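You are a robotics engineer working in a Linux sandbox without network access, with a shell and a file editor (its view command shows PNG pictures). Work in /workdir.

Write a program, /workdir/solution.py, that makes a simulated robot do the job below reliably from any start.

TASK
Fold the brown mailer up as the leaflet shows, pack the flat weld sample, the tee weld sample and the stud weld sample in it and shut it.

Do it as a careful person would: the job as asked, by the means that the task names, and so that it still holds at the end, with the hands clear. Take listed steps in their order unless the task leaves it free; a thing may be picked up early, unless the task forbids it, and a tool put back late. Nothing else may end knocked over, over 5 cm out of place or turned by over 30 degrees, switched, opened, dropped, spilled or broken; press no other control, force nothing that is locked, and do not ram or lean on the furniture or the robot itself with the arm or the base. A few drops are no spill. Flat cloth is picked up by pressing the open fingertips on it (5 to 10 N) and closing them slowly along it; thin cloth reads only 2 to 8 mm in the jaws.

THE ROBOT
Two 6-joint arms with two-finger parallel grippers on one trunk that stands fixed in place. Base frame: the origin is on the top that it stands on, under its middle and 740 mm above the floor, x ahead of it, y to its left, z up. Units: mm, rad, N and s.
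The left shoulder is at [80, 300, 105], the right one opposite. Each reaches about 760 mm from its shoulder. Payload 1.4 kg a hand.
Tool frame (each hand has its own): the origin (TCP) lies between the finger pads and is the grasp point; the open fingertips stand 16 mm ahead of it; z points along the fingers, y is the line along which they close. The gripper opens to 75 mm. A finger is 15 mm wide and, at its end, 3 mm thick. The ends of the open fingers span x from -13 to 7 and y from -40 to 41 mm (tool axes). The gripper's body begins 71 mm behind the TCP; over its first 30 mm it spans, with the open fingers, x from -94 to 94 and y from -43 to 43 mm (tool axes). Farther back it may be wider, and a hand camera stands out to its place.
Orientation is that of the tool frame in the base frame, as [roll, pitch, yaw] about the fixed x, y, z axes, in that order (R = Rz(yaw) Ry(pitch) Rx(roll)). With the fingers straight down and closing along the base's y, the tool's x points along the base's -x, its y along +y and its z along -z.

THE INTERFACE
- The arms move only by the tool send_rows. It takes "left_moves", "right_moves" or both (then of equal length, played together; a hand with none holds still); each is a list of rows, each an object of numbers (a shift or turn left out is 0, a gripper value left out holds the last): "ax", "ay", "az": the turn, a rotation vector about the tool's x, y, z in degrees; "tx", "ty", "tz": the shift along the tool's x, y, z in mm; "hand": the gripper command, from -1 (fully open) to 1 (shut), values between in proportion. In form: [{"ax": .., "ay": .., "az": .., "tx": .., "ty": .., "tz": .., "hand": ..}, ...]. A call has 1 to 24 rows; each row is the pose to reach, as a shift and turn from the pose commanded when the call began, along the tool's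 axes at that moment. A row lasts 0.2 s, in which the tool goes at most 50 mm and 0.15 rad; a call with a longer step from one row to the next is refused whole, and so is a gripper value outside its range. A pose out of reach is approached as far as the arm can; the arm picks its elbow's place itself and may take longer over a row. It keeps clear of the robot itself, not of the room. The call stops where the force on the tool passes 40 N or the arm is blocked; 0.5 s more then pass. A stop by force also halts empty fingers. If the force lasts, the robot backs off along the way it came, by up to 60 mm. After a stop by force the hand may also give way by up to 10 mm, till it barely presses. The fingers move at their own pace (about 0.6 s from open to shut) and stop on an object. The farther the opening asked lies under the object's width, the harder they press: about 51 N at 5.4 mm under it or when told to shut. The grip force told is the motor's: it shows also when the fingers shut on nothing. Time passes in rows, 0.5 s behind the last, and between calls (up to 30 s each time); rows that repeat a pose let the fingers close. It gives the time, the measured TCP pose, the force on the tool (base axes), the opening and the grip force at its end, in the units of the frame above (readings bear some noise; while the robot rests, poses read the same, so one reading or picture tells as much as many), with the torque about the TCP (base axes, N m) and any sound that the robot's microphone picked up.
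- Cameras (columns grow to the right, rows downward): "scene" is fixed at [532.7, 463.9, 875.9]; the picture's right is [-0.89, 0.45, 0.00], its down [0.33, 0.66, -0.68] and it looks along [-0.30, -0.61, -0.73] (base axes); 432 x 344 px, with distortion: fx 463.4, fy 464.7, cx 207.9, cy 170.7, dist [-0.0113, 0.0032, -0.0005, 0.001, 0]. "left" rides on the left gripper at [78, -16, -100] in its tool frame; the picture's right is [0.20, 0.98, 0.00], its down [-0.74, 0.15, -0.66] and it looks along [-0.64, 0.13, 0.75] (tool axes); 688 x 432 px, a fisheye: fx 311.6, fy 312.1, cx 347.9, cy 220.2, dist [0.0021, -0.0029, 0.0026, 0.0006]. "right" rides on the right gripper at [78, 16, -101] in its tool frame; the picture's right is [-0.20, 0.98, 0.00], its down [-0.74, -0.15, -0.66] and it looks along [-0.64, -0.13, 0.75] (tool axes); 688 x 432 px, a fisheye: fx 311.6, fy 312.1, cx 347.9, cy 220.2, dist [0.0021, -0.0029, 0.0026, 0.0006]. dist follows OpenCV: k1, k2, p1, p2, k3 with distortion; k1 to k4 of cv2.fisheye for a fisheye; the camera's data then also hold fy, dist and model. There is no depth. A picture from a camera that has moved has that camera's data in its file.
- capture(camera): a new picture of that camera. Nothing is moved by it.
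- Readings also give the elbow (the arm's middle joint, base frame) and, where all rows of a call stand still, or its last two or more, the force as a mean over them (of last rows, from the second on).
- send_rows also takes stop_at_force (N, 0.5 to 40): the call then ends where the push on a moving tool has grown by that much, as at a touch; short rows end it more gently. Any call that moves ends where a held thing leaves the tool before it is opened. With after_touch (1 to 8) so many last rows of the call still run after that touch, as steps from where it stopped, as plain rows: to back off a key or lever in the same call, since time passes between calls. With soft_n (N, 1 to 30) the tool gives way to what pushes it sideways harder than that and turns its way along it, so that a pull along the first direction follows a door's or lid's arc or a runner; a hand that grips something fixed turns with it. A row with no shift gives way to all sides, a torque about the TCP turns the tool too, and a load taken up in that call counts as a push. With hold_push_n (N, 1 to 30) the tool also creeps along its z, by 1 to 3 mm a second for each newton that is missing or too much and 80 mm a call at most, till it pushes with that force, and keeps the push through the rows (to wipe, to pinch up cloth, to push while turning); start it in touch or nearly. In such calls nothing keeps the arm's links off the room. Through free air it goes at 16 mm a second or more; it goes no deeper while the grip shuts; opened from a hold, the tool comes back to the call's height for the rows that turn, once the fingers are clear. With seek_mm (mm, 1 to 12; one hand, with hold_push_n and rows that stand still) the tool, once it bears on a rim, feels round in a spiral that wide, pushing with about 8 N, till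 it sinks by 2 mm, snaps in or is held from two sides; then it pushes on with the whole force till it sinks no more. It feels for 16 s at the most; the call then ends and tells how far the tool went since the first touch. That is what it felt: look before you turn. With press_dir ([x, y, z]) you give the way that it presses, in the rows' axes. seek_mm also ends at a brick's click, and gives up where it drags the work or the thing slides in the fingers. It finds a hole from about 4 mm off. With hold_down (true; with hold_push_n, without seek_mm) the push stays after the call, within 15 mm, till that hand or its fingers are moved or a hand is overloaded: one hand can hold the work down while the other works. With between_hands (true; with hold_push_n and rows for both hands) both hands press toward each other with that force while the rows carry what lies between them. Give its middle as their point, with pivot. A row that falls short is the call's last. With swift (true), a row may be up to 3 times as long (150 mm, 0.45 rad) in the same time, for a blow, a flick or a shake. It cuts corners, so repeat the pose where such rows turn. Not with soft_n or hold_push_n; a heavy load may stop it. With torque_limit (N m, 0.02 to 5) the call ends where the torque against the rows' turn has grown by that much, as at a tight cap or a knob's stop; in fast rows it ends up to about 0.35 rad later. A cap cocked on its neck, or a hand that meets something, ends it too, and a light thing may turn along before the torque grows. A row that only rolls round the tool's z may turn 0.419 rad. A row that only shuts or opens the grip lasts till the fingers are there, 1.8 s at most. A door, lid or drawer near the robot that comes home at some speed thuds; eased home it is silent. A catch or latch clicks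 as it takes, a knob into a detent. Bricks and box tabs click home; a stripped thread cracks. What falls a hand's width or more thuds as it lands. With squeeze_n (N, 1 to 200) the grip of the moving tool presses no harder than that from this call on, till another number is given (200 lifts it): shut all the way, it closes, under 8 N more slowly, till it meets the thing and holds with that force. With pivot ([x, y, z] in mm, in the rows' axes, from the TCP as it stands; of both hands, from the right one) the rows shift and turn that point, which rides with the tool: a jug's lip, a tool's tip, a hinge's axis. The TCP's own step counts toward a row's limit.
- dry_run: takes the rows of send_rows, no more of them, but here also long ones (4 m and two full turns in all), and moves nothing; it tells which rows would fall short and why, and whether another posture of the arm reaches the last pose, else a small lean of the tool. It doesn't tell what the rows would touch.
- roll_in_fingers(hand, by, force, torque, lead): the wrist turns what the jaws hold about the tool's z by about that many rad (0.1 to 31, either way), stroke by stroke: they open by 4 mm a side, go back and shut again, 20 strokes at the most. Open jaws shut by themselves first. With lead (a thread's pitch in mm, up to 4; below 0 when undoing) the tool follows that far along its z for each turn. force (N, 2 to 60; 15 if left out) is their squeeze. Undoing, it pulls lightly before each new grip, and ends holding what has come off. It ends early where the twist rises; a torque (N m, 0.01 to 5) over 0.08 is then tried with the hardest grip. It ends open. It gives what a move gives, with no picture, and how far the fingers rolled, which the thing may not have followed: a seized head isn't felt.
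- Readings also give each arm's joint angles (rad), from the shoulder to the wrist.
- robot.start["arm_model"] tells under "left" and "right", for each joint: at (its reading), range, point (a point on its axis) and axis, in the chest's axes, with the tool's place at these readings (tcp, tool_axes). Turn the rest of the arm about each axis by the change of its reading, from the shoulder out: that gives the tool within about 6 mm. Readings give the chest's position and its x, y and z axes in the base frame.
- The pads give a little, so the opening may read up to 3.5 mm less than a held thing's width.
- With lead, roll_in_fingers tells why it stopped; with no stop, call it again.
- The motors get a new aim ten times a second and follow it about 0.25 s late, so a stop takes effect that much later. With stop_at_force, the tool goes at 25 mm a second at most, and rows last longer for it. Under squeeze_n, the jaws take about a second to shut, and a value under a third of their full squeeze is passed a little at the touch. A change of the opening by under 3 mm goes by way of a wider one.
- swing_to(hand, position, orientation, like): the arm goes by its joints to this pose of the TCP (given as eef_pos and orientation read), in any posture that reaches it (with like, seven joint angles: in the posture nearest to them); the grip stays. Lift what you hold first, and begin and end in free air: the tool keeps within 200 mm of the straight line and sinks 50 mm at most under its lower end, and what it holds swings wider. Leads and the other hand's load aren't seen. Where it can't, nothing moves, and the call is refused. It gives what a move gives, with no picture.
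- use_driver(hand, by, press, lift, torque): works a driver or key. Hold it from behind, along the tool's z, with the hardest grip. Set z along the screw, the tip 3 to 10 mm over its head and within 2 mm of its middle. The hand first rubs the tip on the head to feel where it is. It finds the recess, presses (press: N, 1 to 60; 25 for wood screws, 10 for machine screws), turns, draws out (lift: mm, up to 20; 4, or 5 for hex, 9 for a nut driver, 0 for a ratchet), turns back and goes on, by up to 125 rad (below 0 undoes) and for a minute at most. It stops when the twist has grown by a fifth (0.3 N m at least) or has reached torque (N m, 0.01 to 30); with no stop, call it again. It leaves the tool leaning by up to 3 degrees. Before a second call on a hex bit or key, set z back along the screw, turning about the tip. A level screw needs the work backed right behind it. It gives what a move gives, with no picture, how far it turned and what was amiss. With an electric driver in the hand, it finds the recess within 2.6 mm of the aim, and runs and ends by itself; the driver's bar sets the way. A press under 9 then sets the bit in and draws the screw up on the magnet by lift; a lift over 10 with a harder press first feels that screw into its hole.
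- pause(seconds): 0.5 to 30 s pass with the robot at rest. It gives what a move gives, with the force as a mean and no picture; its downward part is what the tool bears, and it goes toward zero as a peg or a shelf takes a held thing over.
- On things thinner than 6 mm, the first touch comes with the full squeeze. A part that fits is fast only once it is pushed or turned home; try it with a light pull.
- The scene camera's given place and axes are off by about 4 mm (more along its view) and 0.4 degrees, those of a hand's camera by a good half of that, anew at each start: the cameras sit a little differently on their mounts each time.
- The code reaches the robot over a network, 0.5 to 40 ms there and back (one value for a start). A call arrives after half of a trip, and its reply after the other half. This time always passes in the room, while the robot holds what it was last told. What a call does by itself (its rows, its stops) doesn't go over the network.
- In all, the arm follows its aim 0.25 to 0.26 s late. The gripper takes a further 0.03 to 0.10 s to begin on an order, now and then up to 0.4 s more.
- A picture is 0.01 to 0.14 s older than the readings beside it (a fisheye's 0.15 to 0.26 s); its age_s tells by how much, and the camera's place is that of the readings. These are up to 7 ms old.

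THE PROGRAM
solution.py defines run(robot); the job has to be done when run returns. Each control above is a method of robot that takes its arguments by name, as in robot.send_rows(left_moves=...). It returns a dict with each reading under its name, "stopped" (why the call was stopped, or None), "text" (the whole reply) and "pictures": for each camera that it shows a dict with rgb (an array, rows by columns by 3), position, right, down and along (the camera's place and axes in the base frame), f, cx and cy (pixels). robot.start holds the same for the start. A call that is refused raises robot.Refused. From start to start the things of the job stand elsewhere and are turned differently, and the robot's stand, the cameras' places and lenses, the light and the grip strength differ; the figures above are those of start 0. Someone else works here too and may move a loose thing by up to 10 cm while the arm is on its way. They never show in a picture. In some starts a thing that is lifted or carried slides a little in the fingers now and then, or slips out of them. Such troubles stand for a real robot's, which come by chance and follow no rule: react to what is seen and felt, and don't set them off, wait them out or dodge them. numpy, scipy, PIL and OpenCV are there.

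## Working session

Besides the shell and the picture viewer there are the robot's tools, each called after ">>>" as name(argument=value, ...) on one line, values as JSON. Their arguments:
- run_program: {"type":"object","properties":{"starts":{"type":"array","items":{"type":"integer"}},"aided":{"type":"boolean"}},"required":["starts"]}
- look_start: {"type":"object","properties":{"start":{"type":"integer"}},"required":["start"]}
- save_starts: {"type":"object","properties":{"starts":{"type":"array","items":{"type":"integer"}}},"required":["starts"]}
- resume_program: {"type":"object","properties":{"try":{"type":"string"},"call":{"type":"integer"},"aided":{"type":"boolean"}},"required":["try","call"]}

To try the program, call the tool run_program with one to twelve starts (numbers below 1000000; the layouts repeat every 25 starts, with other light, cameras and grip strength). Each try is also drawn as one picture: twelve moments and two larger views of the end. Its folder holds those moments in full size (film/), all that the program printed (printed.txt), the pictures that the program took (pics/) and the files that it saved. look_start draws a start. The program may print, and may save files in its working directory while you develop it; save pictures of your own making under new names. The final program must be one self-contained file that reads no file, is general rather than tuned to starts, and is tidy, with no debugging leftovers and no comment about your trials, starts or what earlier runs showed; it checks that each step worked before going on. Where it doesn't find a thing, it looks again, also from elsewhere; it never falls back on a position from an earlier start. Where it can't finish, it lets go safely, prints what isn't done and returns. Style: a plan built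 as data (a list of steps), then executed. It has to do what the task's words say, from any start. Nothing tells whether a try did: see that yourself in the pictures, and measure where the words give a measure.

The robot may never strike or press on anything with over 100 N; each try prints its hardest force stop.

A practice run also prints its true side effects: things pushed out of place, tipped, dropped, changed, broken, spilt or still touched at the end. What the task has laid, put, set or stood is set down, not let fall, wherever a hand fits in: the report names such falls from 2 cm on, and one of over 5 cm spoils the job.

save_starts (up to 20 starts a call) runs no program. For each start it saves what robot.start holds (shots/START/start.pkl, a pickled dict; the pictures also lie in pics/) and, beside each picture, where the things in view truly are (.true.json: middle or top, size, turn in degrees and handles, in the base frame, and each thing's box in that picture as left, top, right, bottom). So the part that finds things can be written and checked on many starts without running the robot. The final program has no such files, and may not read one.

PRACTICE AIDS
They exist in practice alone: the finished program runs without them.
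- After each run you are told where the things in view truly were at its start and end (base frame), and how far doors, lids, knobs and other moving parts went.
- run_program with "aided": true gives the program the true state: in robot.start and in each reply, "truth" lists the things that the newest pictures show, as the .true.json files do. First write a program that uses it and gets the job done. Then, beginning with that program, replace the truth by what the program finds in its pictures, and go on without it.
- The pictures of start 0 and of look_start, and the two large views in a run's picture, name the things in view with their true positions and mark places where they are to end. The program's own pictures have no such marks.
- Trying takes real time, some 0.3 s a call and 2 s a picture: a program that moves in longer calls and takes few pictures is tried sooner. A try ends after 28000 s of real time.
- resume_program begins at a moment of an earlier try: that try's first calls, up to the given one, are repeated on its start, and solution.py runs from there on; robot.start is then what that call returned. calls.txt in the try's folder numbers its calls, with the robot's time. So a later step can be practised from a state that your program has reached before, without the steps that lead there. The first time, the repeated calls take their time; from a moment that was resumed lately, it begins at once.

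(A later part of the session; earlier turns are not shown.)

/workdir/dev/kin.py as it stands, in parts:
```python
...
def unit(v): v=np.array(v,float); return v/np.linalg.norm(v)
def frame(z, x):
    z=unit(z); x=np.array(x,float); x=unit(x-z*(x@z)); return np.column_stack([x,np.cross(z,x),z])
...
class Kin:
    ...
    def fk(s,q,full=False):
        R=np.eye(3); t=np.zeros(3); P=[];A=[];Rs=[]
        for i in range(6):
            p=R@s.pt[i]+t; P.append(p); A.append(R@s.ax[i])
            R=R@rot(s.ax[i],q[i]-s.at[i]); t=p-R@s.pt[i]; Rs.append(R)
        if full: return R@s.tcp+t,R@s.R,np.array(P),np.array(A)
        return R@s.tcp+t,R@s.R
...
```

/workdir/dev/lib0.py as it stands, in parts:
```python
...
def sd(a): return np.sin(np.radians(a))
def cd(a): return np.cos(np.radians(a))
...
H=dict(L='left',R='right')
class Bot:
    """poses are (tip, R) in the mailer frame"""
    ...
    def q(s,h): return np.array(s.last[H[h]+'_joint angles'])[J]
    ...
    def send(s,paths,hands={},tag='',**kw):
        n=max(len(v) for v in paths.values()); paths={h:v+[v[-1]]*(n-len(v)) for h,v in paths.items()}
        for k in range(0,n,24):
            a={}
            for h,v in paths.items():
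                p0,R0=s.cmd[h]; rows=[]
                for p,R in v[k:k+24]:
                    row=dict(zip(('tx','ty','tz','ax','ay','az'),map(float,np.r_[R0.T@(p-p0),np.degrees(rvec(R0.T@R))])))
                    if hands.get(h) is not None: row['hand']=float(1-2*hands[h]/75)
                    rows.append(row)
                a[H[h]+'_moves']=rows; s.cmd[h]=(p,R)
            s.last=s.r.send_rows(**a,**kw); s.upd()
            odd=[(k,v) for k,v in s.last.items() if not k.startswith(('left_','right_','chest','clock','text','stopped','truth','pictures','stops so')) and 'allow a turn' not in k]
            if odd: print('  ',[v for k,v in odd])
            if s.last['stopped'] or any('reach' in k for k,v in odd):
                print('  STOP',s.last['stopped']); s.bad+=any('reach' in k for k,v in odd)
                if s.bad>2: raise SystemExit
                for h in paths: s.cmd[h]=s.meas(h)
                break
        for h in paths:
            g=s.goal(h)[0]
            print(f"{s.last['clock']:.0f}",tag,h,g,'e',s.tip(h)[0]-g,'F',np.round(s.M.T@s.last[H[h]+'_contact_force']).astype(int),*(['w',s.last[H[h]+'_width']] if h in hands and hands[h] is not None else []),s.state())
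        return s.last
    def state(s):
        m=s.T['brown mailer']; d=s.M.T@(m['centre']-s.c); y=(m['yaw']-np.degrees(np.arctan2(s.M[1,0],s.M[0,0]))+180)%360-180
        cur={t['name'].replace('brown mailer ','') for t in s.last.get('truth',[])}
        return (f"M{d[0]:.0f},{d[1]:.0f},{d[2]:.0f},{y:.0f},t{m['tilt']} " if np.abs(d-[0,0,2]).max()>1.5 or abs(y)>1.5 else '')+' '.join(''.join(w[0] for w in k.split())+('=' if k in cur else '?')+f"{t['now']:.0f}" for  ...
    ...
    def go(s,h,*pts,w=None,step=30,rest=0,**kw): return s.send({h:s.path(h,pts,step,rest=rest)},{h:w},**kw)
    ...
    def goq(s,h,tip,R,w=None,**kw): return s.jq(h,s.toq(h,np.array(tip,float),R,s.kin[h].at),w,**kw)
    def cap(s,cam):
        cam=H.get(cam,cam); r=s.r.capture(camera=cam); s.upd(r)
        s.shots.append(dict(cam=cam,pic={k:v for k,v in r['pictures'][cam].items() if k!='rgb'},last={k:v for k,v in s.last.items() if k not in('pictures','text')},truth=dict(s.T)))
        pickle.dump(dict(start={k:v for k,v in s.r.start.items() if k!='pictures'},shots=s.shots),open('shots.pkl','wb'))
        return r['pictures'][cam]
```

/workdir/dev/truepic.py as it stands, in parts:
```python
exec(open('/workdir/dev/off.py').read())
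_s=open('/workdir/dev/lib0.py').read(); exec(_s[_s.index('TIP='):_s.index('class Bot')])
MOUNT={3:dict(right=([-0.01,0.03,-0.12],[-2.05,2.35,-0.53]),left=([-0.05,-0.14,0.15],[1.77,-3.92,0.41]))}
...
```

View /tmp/m.png

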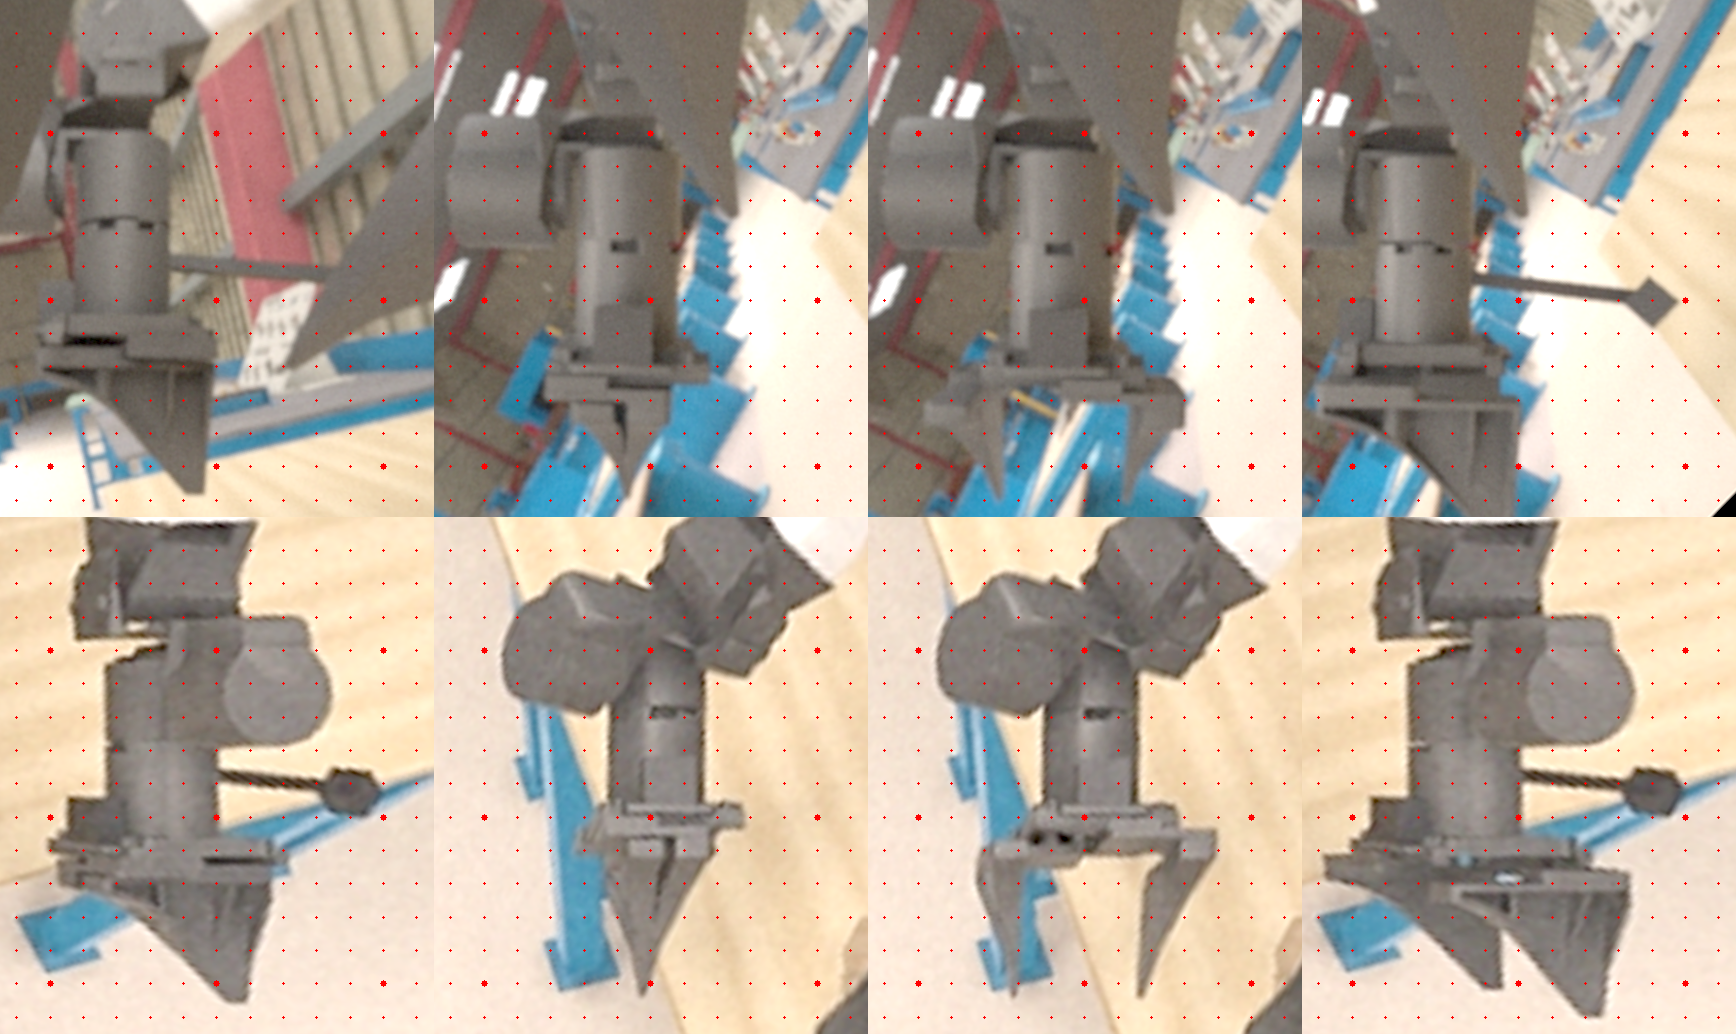

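```bash
cd /workdir
cat > dev/body.py <<'E'
def hand_spheres(w,side):
    S=[]
    for s in(-1,1):
        y=s*w/2
        for x,z,r in((4,13,3),(-2,13,3),(3,5,4),(-7,5,4),(2,-7,6),(-15,-7,6),(0,-24,9),(-26,-24,9),(-3,-45,13),(-28,-45,13),(-50,-50,11)): S.append((x,y+s*(r-2),z,r))
        for x in(-5,-42,-78): S.append((x,s*max(32,w/2+20),-74,17))
    for x in(-5,-42,-78): S.append((x,0,-76,18))
    for z in(-110,-140,-172): S.append((-44,0,z,31))
    S+=[(-80,0,-102,15),(10,4*side,-118,8),(35,8*side,-113,8),(58,12*side,-108,8),(81,16*side,-103,16)]
    return np.array(S,float)
def arm_spheres(k,q,w,side):
    p,R,P,A=k.fk(q,True); S=hand_spheres(w,side); out=[np.c_[p+S[:,:3]@R.T,S[:,3]]]
    a=A[4]*np.sign((P[4]-P[5])@A[4]); c=P[4]-a*((P[4]-P[5])@a)
    L=[(*(c+a*55),34),(*(c+a*82),34),(*P[3],46),(*((P[3]+c+a*50)/2),36),(*P[2],48)]
    n=np.cross(A[2],P[3]-P[2]); n=unit(n*np.sign(n[2]+1e-9) if abs(n[2])>1e-6 else n)
    for t in(.2,.4,.6,.8): L+=[(*(P[2]+(P[3]-P[2])*t),38),(*(P[1]+(P[2]-P[1])*t),36)]
    L+=[(*P[1],48),(P[0][0],P[0][1],40,45)]
    return np.vstack(out+[np.array(L)])
def gap(A,B):
    d=np.linalg.norm(A[:,None,:3]-B[None,:,:3],axis=2)-A[:,None,3]-B[None,:,3]; return d.min()
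POLE=np.array([(0,0,20,50),(0,0,60,40)]+[(0,0,z,20) for z in range(100,600,30)],float)
E
sed -i 's#dev/cam.py dev/lib0.py#dev/cam.py dev/body.py dev/lib0.py#' dev/mk
python3 - <<'E'
s=open('dev/lib0.py').read()
s=s.replace("s.state())\n        return s.last","s.state(),s.clear())\n        return s.last")
s=s.replace("    def state(s):","""    def clear(s):
        S={h:arm_spheres(s.kin[h],s.q(h)+s.off[h],s.last[H[h]+'_width'],1 if h=='R' else -1) for h in H}; g=gap(S['L'],S['R'])
        return f'GAP{g:.0f}' if g<15 else ''
    def state(s):""")
open('dev/lib0.py','w').write(s)
E
dev/mk <<'E'
def run(robot):
    b=Bot(robot)
    b.goq('R',(-55,0,30),frame([0.45,0,-0.9],[-1,0,0]),w=60)
    b.go('R',(-55,0,8),rest=1); b.go('R',(-55,0,-3),step=3,rest=1)
    def lift(h,edge,inw,tilt,pre,xdir,names,w=75):
        edge=np.array([*edge,0.]); inw=np.array([*inw,0.]); Z=np.array([0,0,1.])
        R=frame(inw*sd(tilt)-Z*cd(tilt),xdir); b.to[h]=np.array([1.5,-np.sign(R[:,1]@inw)*w/2,16]); P=lambda d,z:edge+inw*d+Z*z
        b.goq(h,P(-7,30),R,w=w); b.go(h,P(-6,6),rest=1); b.go(h,P(-6,-1.5),step=3,rest=1)
        b.go(h,P(12,0),step=4); b.go(h,P(14,1),step=1); b.go(h,P(pre,2),step=3); b.cap(h)
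        b.go(h,P(pre+2,12),step=5); b.go(h,P(pre+3,22),step=5); b.cap(h)
        if sum(b.T[n]['now'] for n in names)>5: return True
        b.go(h,P(0,35))
    for tilt in(45,20):
        if lift('L',(215.5,-25),(-1,0),tilt,22,[0,1,0],['right inner wall','right outer wall','right wall top']): break
    b.go('L',(200,-25,45),step=6); b.go('L',(230,-25,45)); b.go('L',(150,-130,70))
    for tilt in(20,8):
        if lift('L',(55,-112.8),(0,1),tilt,22,[1,0,0],['front wall']): break
    b.go('L',(55,-85,32),step=6); b.go('L',(55,-120,32))
    b.cap('R')
E
```

```text
(no output)
```

>>> run_program(starts=[3], aided=true)

```text
start 3: the program ran to its end; ended at 69 s after 54 calls; force stops 5, the hardest at 45 N; side effects: post box is still touched; picture: runs/013_start3/film.png
truly, at the start (base frame, mm): brown mailer middle [223.0, -50.0, 2.0], turned 75.0 degrees; flat weld sample middle [326.0, 233.0, 9.0], turned 83.0 degrees; brown mailer inside top [219.0, -49.0, 3.0], turned 75.0 degrees; tee weld sample middle [134.0, 122.0, 9.0], turned -169.0 degrees; stud weld sample middle [-3.0, 135.0, 11.0], turned 159.0 degrees; brown mailer left front ear middle [274.0, -174.0, 2.0], turned to -0.0 degrees (shut 90.0, open 0.0); brown mailer right inner wall middle [271.0, 130.0, 2.0], turned to -0.0 degrees (shut 90.0, open 0.0); brown mailer right wall top middle [262.0, 98.0, 2.0], turned to -0.0 degrees (shut 90.0, open 0.0); brown mailer left inner wall middle [176.0, -229.0, 2.0], turned to -0.0 degrees (shut 90.0, open 0.0); brown mailer left wall top middle [184.0, -198.0, 2.0], turned to -0.0 degrees (shut 90.0, open 0.0); brown mailer left outer wall middle [193.0, -165.0, 2.0], turned to -0.0 degrees (shut 90.0, open 0.0); brown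 mailer front wall middle [302.0, -71.0, 2.0], turned to 0.0 degrees (shut 90.0, open 0.0); brown mailer right front ear middle [328.0, 34.0, 2.0], turned to -0.0 degrees (shut 90.0, open 0.0); brown mailer right outer wall middle [253.0, 65.0, 2.0], turned to -0.0 degrees (shut 90.0, open 0.0); brown mailer right back ear middle [173.0, 75.0, 2.0], turned to 0.0 degrees (shut 90.0, open 0.0); brown mailer left back ear middle [118.0, -133.0, 2.0], turned to 0.0 degrees (shut 90.0, open 0.0)
truly, at the end (base frame, mm): brown mailer middle [206.0, -44.0, 2.0], turned 79.0 degrees; flat weld sample middle [326.0, 233.0, 9.0], turned 83.0 degrees; brown mailer inside top [202.0, -43.0, 3.0], turned 79.0 degrees; tee weld sample middle [130.0, 124.0, 9.0], turned -176.0 degrees; stud weld sample middle [-3.0, 135.0, 11.0], turned 159.0 degrees; brown mailer left outer wall middle [183.0, -161.0, 2.0], turned to 0.3 degrees (shut 90.0, open 0.0); brown mailer front wall middle [286.0, -59.0, 2.0], turned to 0.2 degrees (shut 90.0, open 0.0); brown mailer back wall middle [125.0, -29.0, 2.0], turned to 0.0 degrees (shut 90.0, open 0.0); brown mailer left back ear middle [106.0, -134.0, 2.0], turned to 0.1 degrees (shut 90.0, open 0.0); brown mailer left wall top middle [177.0, -194.0, 2.0], turned to -0.1 degrees (shut 90.0, open 0.0); brown mailer left front ear middle [264.0, -165.0, 2.0], turned to 0.1 degrees (shut 90.0, open 0.0); brown mailer right front ear middle [305.0, 47.0, 2.0], turned to 0.0 degrees (shut 90.0, open 0.0); brown mailer left inner wall middle [171.0, -226.0, 2.0], turned to -0.0 degrees (shut 90.0, open 0.0); brown mailer left lid wing middle [27.0, -111.0, 2.0], turned to 0.0 degrees (shut 90.0, open 0.0); brown mailer lid middle [46.0, -13.0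, 2.0], turned to -0.0 degrees (shut 90.0, open 0.0); brown mailer right outer wall middle [228.0, 73.0, 2.0], turned to 0.2 degrees (shut 90.0, open 0.0)
truly, parts that move: brown mailer left front ear turns from 90 (shut) to 0 (open) degrees: -0 at the start, -0 to 0.1 on the way, 0.1 at the end; brown mailer right inner wall turns from 90 (shut) to 0 (open) degrees: -0 at the start, -0 to 0.8 on the way, 0 at the end; brown mailer right wall top turns from 90 (shut) to 0 (open) degrees: -0 at the start, -0.1 to 0.7 on the way, 0 at the end; brown mailer left inner wall turns from 90 (shut) to 0 (open) degrees: -0 at the start, -0 to -0 on the way, -0 at the end; brown mailer left wall top turns from 90 (shut) to 0 (open) degrees: -0 at the start, -0.1 to -0 on the way, -0.1 at the end; brown mailer left outer wall turns from 90 (shut) to 0 (open) degrees: -0 at the start, -0 to 0.9 on the way, 0.3 at the end; brown mailer front wall turns from 90 (shut) to 0 (open) degrees: 0 at the start, 0 to 0.2 on the way, 0.2 at the end; brown mailer right front ear turns from 90 (shut) to 0 (open) degrees: -0 at the start, -0 to -0 on the way, 0 at the end
```

```bash
/workdir/dev/last
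```

```text
3 R [-55 0 30] e [-8.9 1.1 -3.8] F [3 -2 2] w 60.0 
4 R [-55 0 8] e [-2 1.2 -0.8] F [-1 -1 3] 
5 R [-55 0 -3] e [-3.4 2 3.1] F [-4 -1 22] 
7 L [222.5 -24.8 30.1] e [6.3 3.6 -2.5] F [3 -6 -1] w 75.0 
8 L [221.5 -24.7 6.2] e [3.7 0.6 0.5] F [1 0 3] 
9 L [221.5 -24.7 -1.3] e [2.7 0.4 3.7] F [3 1 10] 
11 L [203.5 -24.8 0.1] e [17 2.4 1.8] F [21 -2 23] 
12 L [201.5 -24.8 1.1] e [18.9 1.7 1 ] F [21 -1 22] 
13 L [193.5 -24.8 2.1] e [25.7 2.9 -0.7] F [24 1 26] 
14 L [191.5 -24.8 12.1] e [27.9 0.8 -8.3] F [20 -1 14] 
15 L [190.5 -24.8 22.1] e [29.4 -0.3 -16.5] F [15 0 -3] 
16 L [215.5 -24.8 35.1] e [3 -4.9 -3.7] F [-2 5 0] 
17 L [222.6 -24.7 30.1] e [-4.3 1.5 -1.1] F [0 -2 -2] w 75.0 
18 L [221.6 -24.7 6.1] e [-0.8 1.2 0.5] F [1 0 2] 
20 L [221.6 -24.7 -1.4] e [-1.2 0.9 5.6] F [1 -2 15] 
21 L [203.6 -24.7 0.1] e [14.2 1.1 4 ] F [7 0 16] 
22 L [201.6 -24.7 1.1] e [15.8 1 3.3] F [9 2 14] 
23 L [193.6 -24.7 2.1] e [22.9 0.9 1.6] F [12 2 16] 
25 L [191.6 -24.7 12.1] e [3.1 0.3 -1.6] F [1 2 -3] 
26 L [190.6 -24.7 22.1] e [2.3 -1.4 -2.3] F [0 -1 -3] 
26 L [215.6 -24.7 35.1] e [1.5 0.3 -3.1] F [-1 0 -3] 
28 L [200.1 -24.7 45.1] e [0.8 0.4 -2.3] F [1 0 -4] 
28 L [230.1 -24.7 45.1] e [0.3 -1 -0.6] F [-1 -5 0] 
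30 L [150.1 -129.6 70.1] e [0.3 -2.4 0.8] F [1 7 -1] 
 IK warn L [55 -119.8 30 ] 11.5 [0.91, 1.16, 0.31, 1.89, 1.3, -0.99]
 ['row 7 (row 7: joint 4 at its end (1 is at the shoulder); short by 3.0 mm and 0.07 rad)']
 STOP None
32 L [99 -151.7 49.7] e [0 0 0] F [6 14 -6] w 75.0 
33 L [55.2 -118.5 6.1] e [17.6 23.9 2.1] F [-5 -9 0] GAP3
34 L [55.2 -118.5 -1.4] e [16.8 24.8 3 ] F [-4 -8 5] GAP1
36 L [55.2 -100.6 0.1] e [15.7 10.8 2.5] F [-2 -13 2] GAP-4
37 L [55.2 -98.6 1.1] e [16.7 9.8 2.2] F [-1 -13 2] GAP-6
38 L [55.2 -90.6 2.1] e [19.1 4.6 2.3] F [3 -14 0] GAP-8
39 L [55.2 -88.6 12.1] e [22 0.9 -3.7] F [6 -7 -9] GAP-8
40 L [55.2 -87.6 22.1] e [30.5 -1.9 -6.5] F [5 -9 -16] M5,1,2,0,t0 GAP-8
41 L [55.2 -112.5 35.1] e [15 14.5 1.6] F [5 5 -1] M5,1,2,0,t0 GAP0
43 L [55.2 -119.6 30.1] e [-6 -9.6 5.3] F [-2 -12 7] w 73.8 M5,3,2,1,t0 GAP-9
 STOP stopped in row 2 (left hand): the force on the tool passed its limit at 45 N (the readings are from after the stop) (hand on the other arm); the commanded pose is now the measured one
44 L [46.7 -133 35 ] e [0 0 0] F [5 1 9] M5,4,2,1,t0 GAP-10
 STOP stopped in row 11 (left hand): the force on the tool passed its limit at 44 N (the readings are from after the stop) (hand on the other arm); the commanded pose is now the measured one
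47 L [42.6 -136 35 ] e [0 0 0] F [5 0 13] M5,4,2,1,t0 GAP-7
 STOP stopped in row 9 (left hand): the force on the tool passed its limit at 45 N (the readings are from after the stop) (hand on the other arm); the commanded pose is now the measured one
49 L [38.2 -141.3 42 ] e [0 0 0] F [7 -1 15] M4,5,2,1,t0 GAP-6
 STOP stopped in row 11 (left hand): the force on the tool passed its limit at 41 N (the readings are from after the stop) (hand on the other arm); the commanded pose is now the measured one
57 L [34 -148.5 51.2] e [0 0 0] F [8 1 13] M4,6,2,1,t0 GAP-6
 STOP stopped in row 16 (left hand): the force on the tool passed its limit at 42 N (the readings are from after the stop) (hand on the other arm); the commanded pose is now the measured one
61 L [28.9 -159.2 64.7] e [0 0 0] F [8 -2 9] M2,7,2,1,t0 GAP-3
65 L [55.2 -88.6 11.9] e [-19.3 -61.4 65.3] F [4 -26 24] M0,14,2,3,t0 GAP-9
66 L [55.2 -87.6 21.9] e [-17.5 -58.4 56.9] F [1 -22 12] M1,16,2,4,t0 GAP-8
67 L [55.2 -112.6 34.9] e [-12.8 -35.6 31.3] F [-2 -10 9] M1,16,2,4,t0 GAP-9
68 L [55.2 -84.8 31.9] e [-6.4 -52.3 42.3] F [-1 -26 7] M1,18,2,4,t0 rbe=1 GAP-10
69 L [55.2 -119.8 31.9] e [-7.8 -27.4 22.7] F [1 -8 7] M1,18,2,4,t0 rbe=1 GAP-17
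/workdir/runs/013_start3
```

View /tmp/m.png

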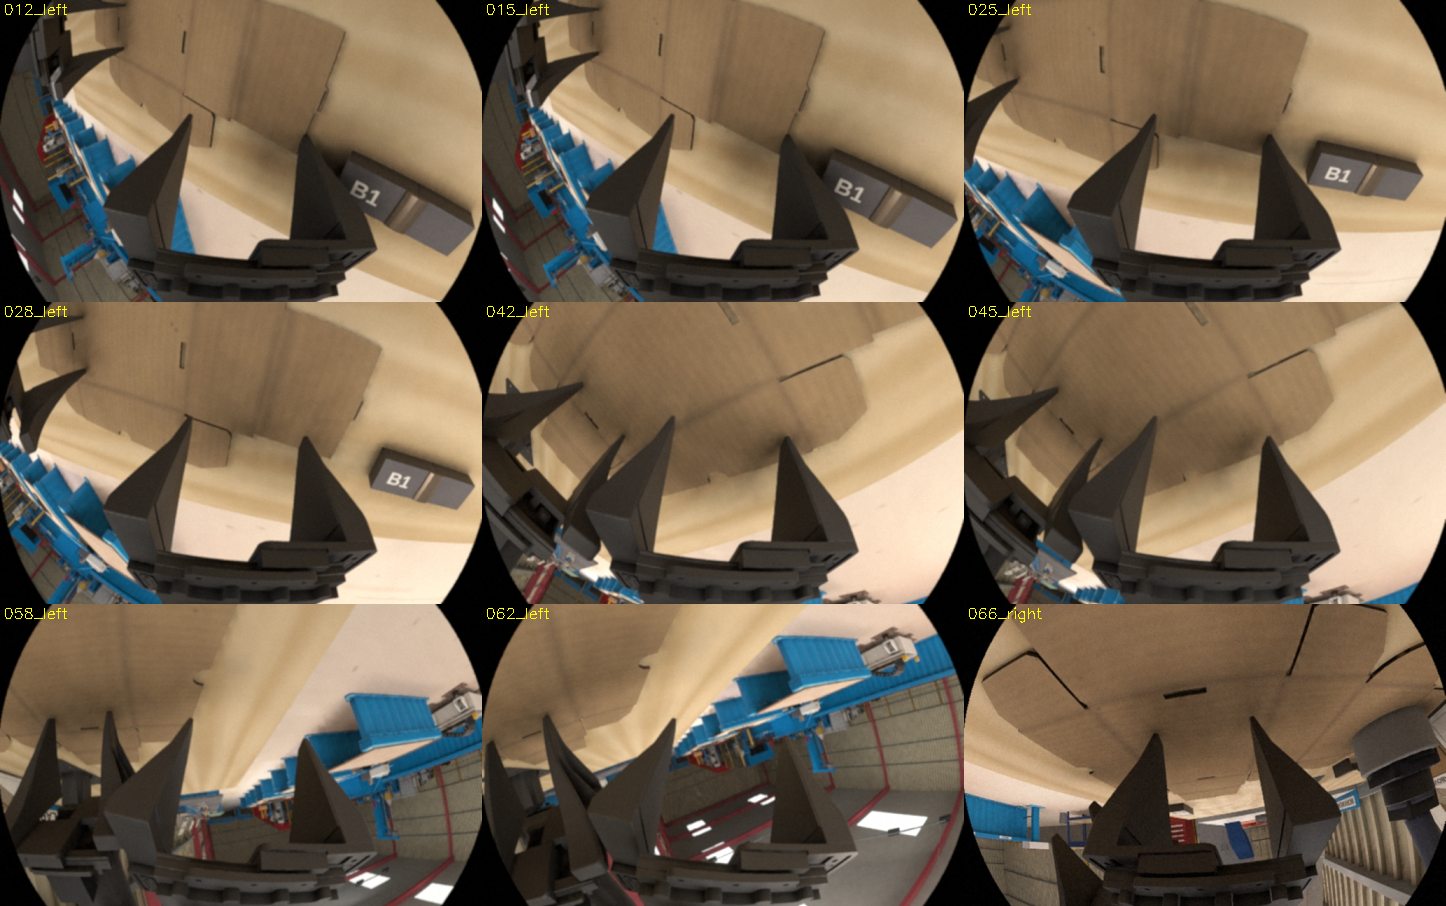

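```bash
cd /workdir; ls; ls dev runs; cat dev/mk dev/last dev/mont
```

```text
__pycache__
dev
pics
runs
shots
solution.py
start0
dev:
body.py
cam.py
fit0.py
fit1.py
kfit.py
kin.py
last
lib0.py
mk
mont
off.py
truepic.py

runs:
003_start0
004_start3
005_start3
006_start13
006_start3
007_start3
008_start3
009_start3
010_start3
011_start3
012_start3
013_start3
#!/bin/bash
# mk < experiment : solution.py = libs + experiment
cd /workdir; cat dev/kin.py dev/cam.py dev/body.py dev/lib0.py - > solution.py; python3 -m py_compile solution.py
#!/bin/bash
# last [cols scale]: log of the newest run + montage of its pictures
d=$(ls -d /workdir/runs/* | tail -1); cat $d/log.txt | sed 's/  */ /g; s/\[ /[/g; s/\. / /g; s/\.\]/]/g' | cut -c1-220; tail -5 $d/printed.txt; cd $d/pics; f=$(ls *.png | sort -n | grep -v ^000); [ -n "$f" ] && /workdir/dev/mont ${1:-3} ${2:-0.7} $f; echo $d
#!/usr/bin/env python3
# mont cols scale files... -> /tmp/m.png
import sys,cv2,numpy as np,os
c=int(sys.argv[1]); s=float(sys.argv[2]); ims=[]
for f in sys.argv[3:]:
    im=cv2.imread(f); im=cv2.resize(im,None,fx=s,fy=s,interpolation=cv2.INTER_AREA if s<1 else cv2.INTER_CUBIC)
    cv2.putText(im,os.path.basename(f)[:-4],(3,14),0,0.5,(0,255,255),1); ims.append(im)
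H=max(i.shape[0] for i in ims); W=max(i.shape[1] for i in ims); r=-(-len(ims)//c)
out=np.zeros((H*r,W*c,3),np.uint8)
for k,i in enumerate(ims): out[k//c*H:k//c*H+i.shape[0],k%c*W:k%c*W+i.shape[1]]=i
cv2.imwrite('/tmp/m.png',out)
```

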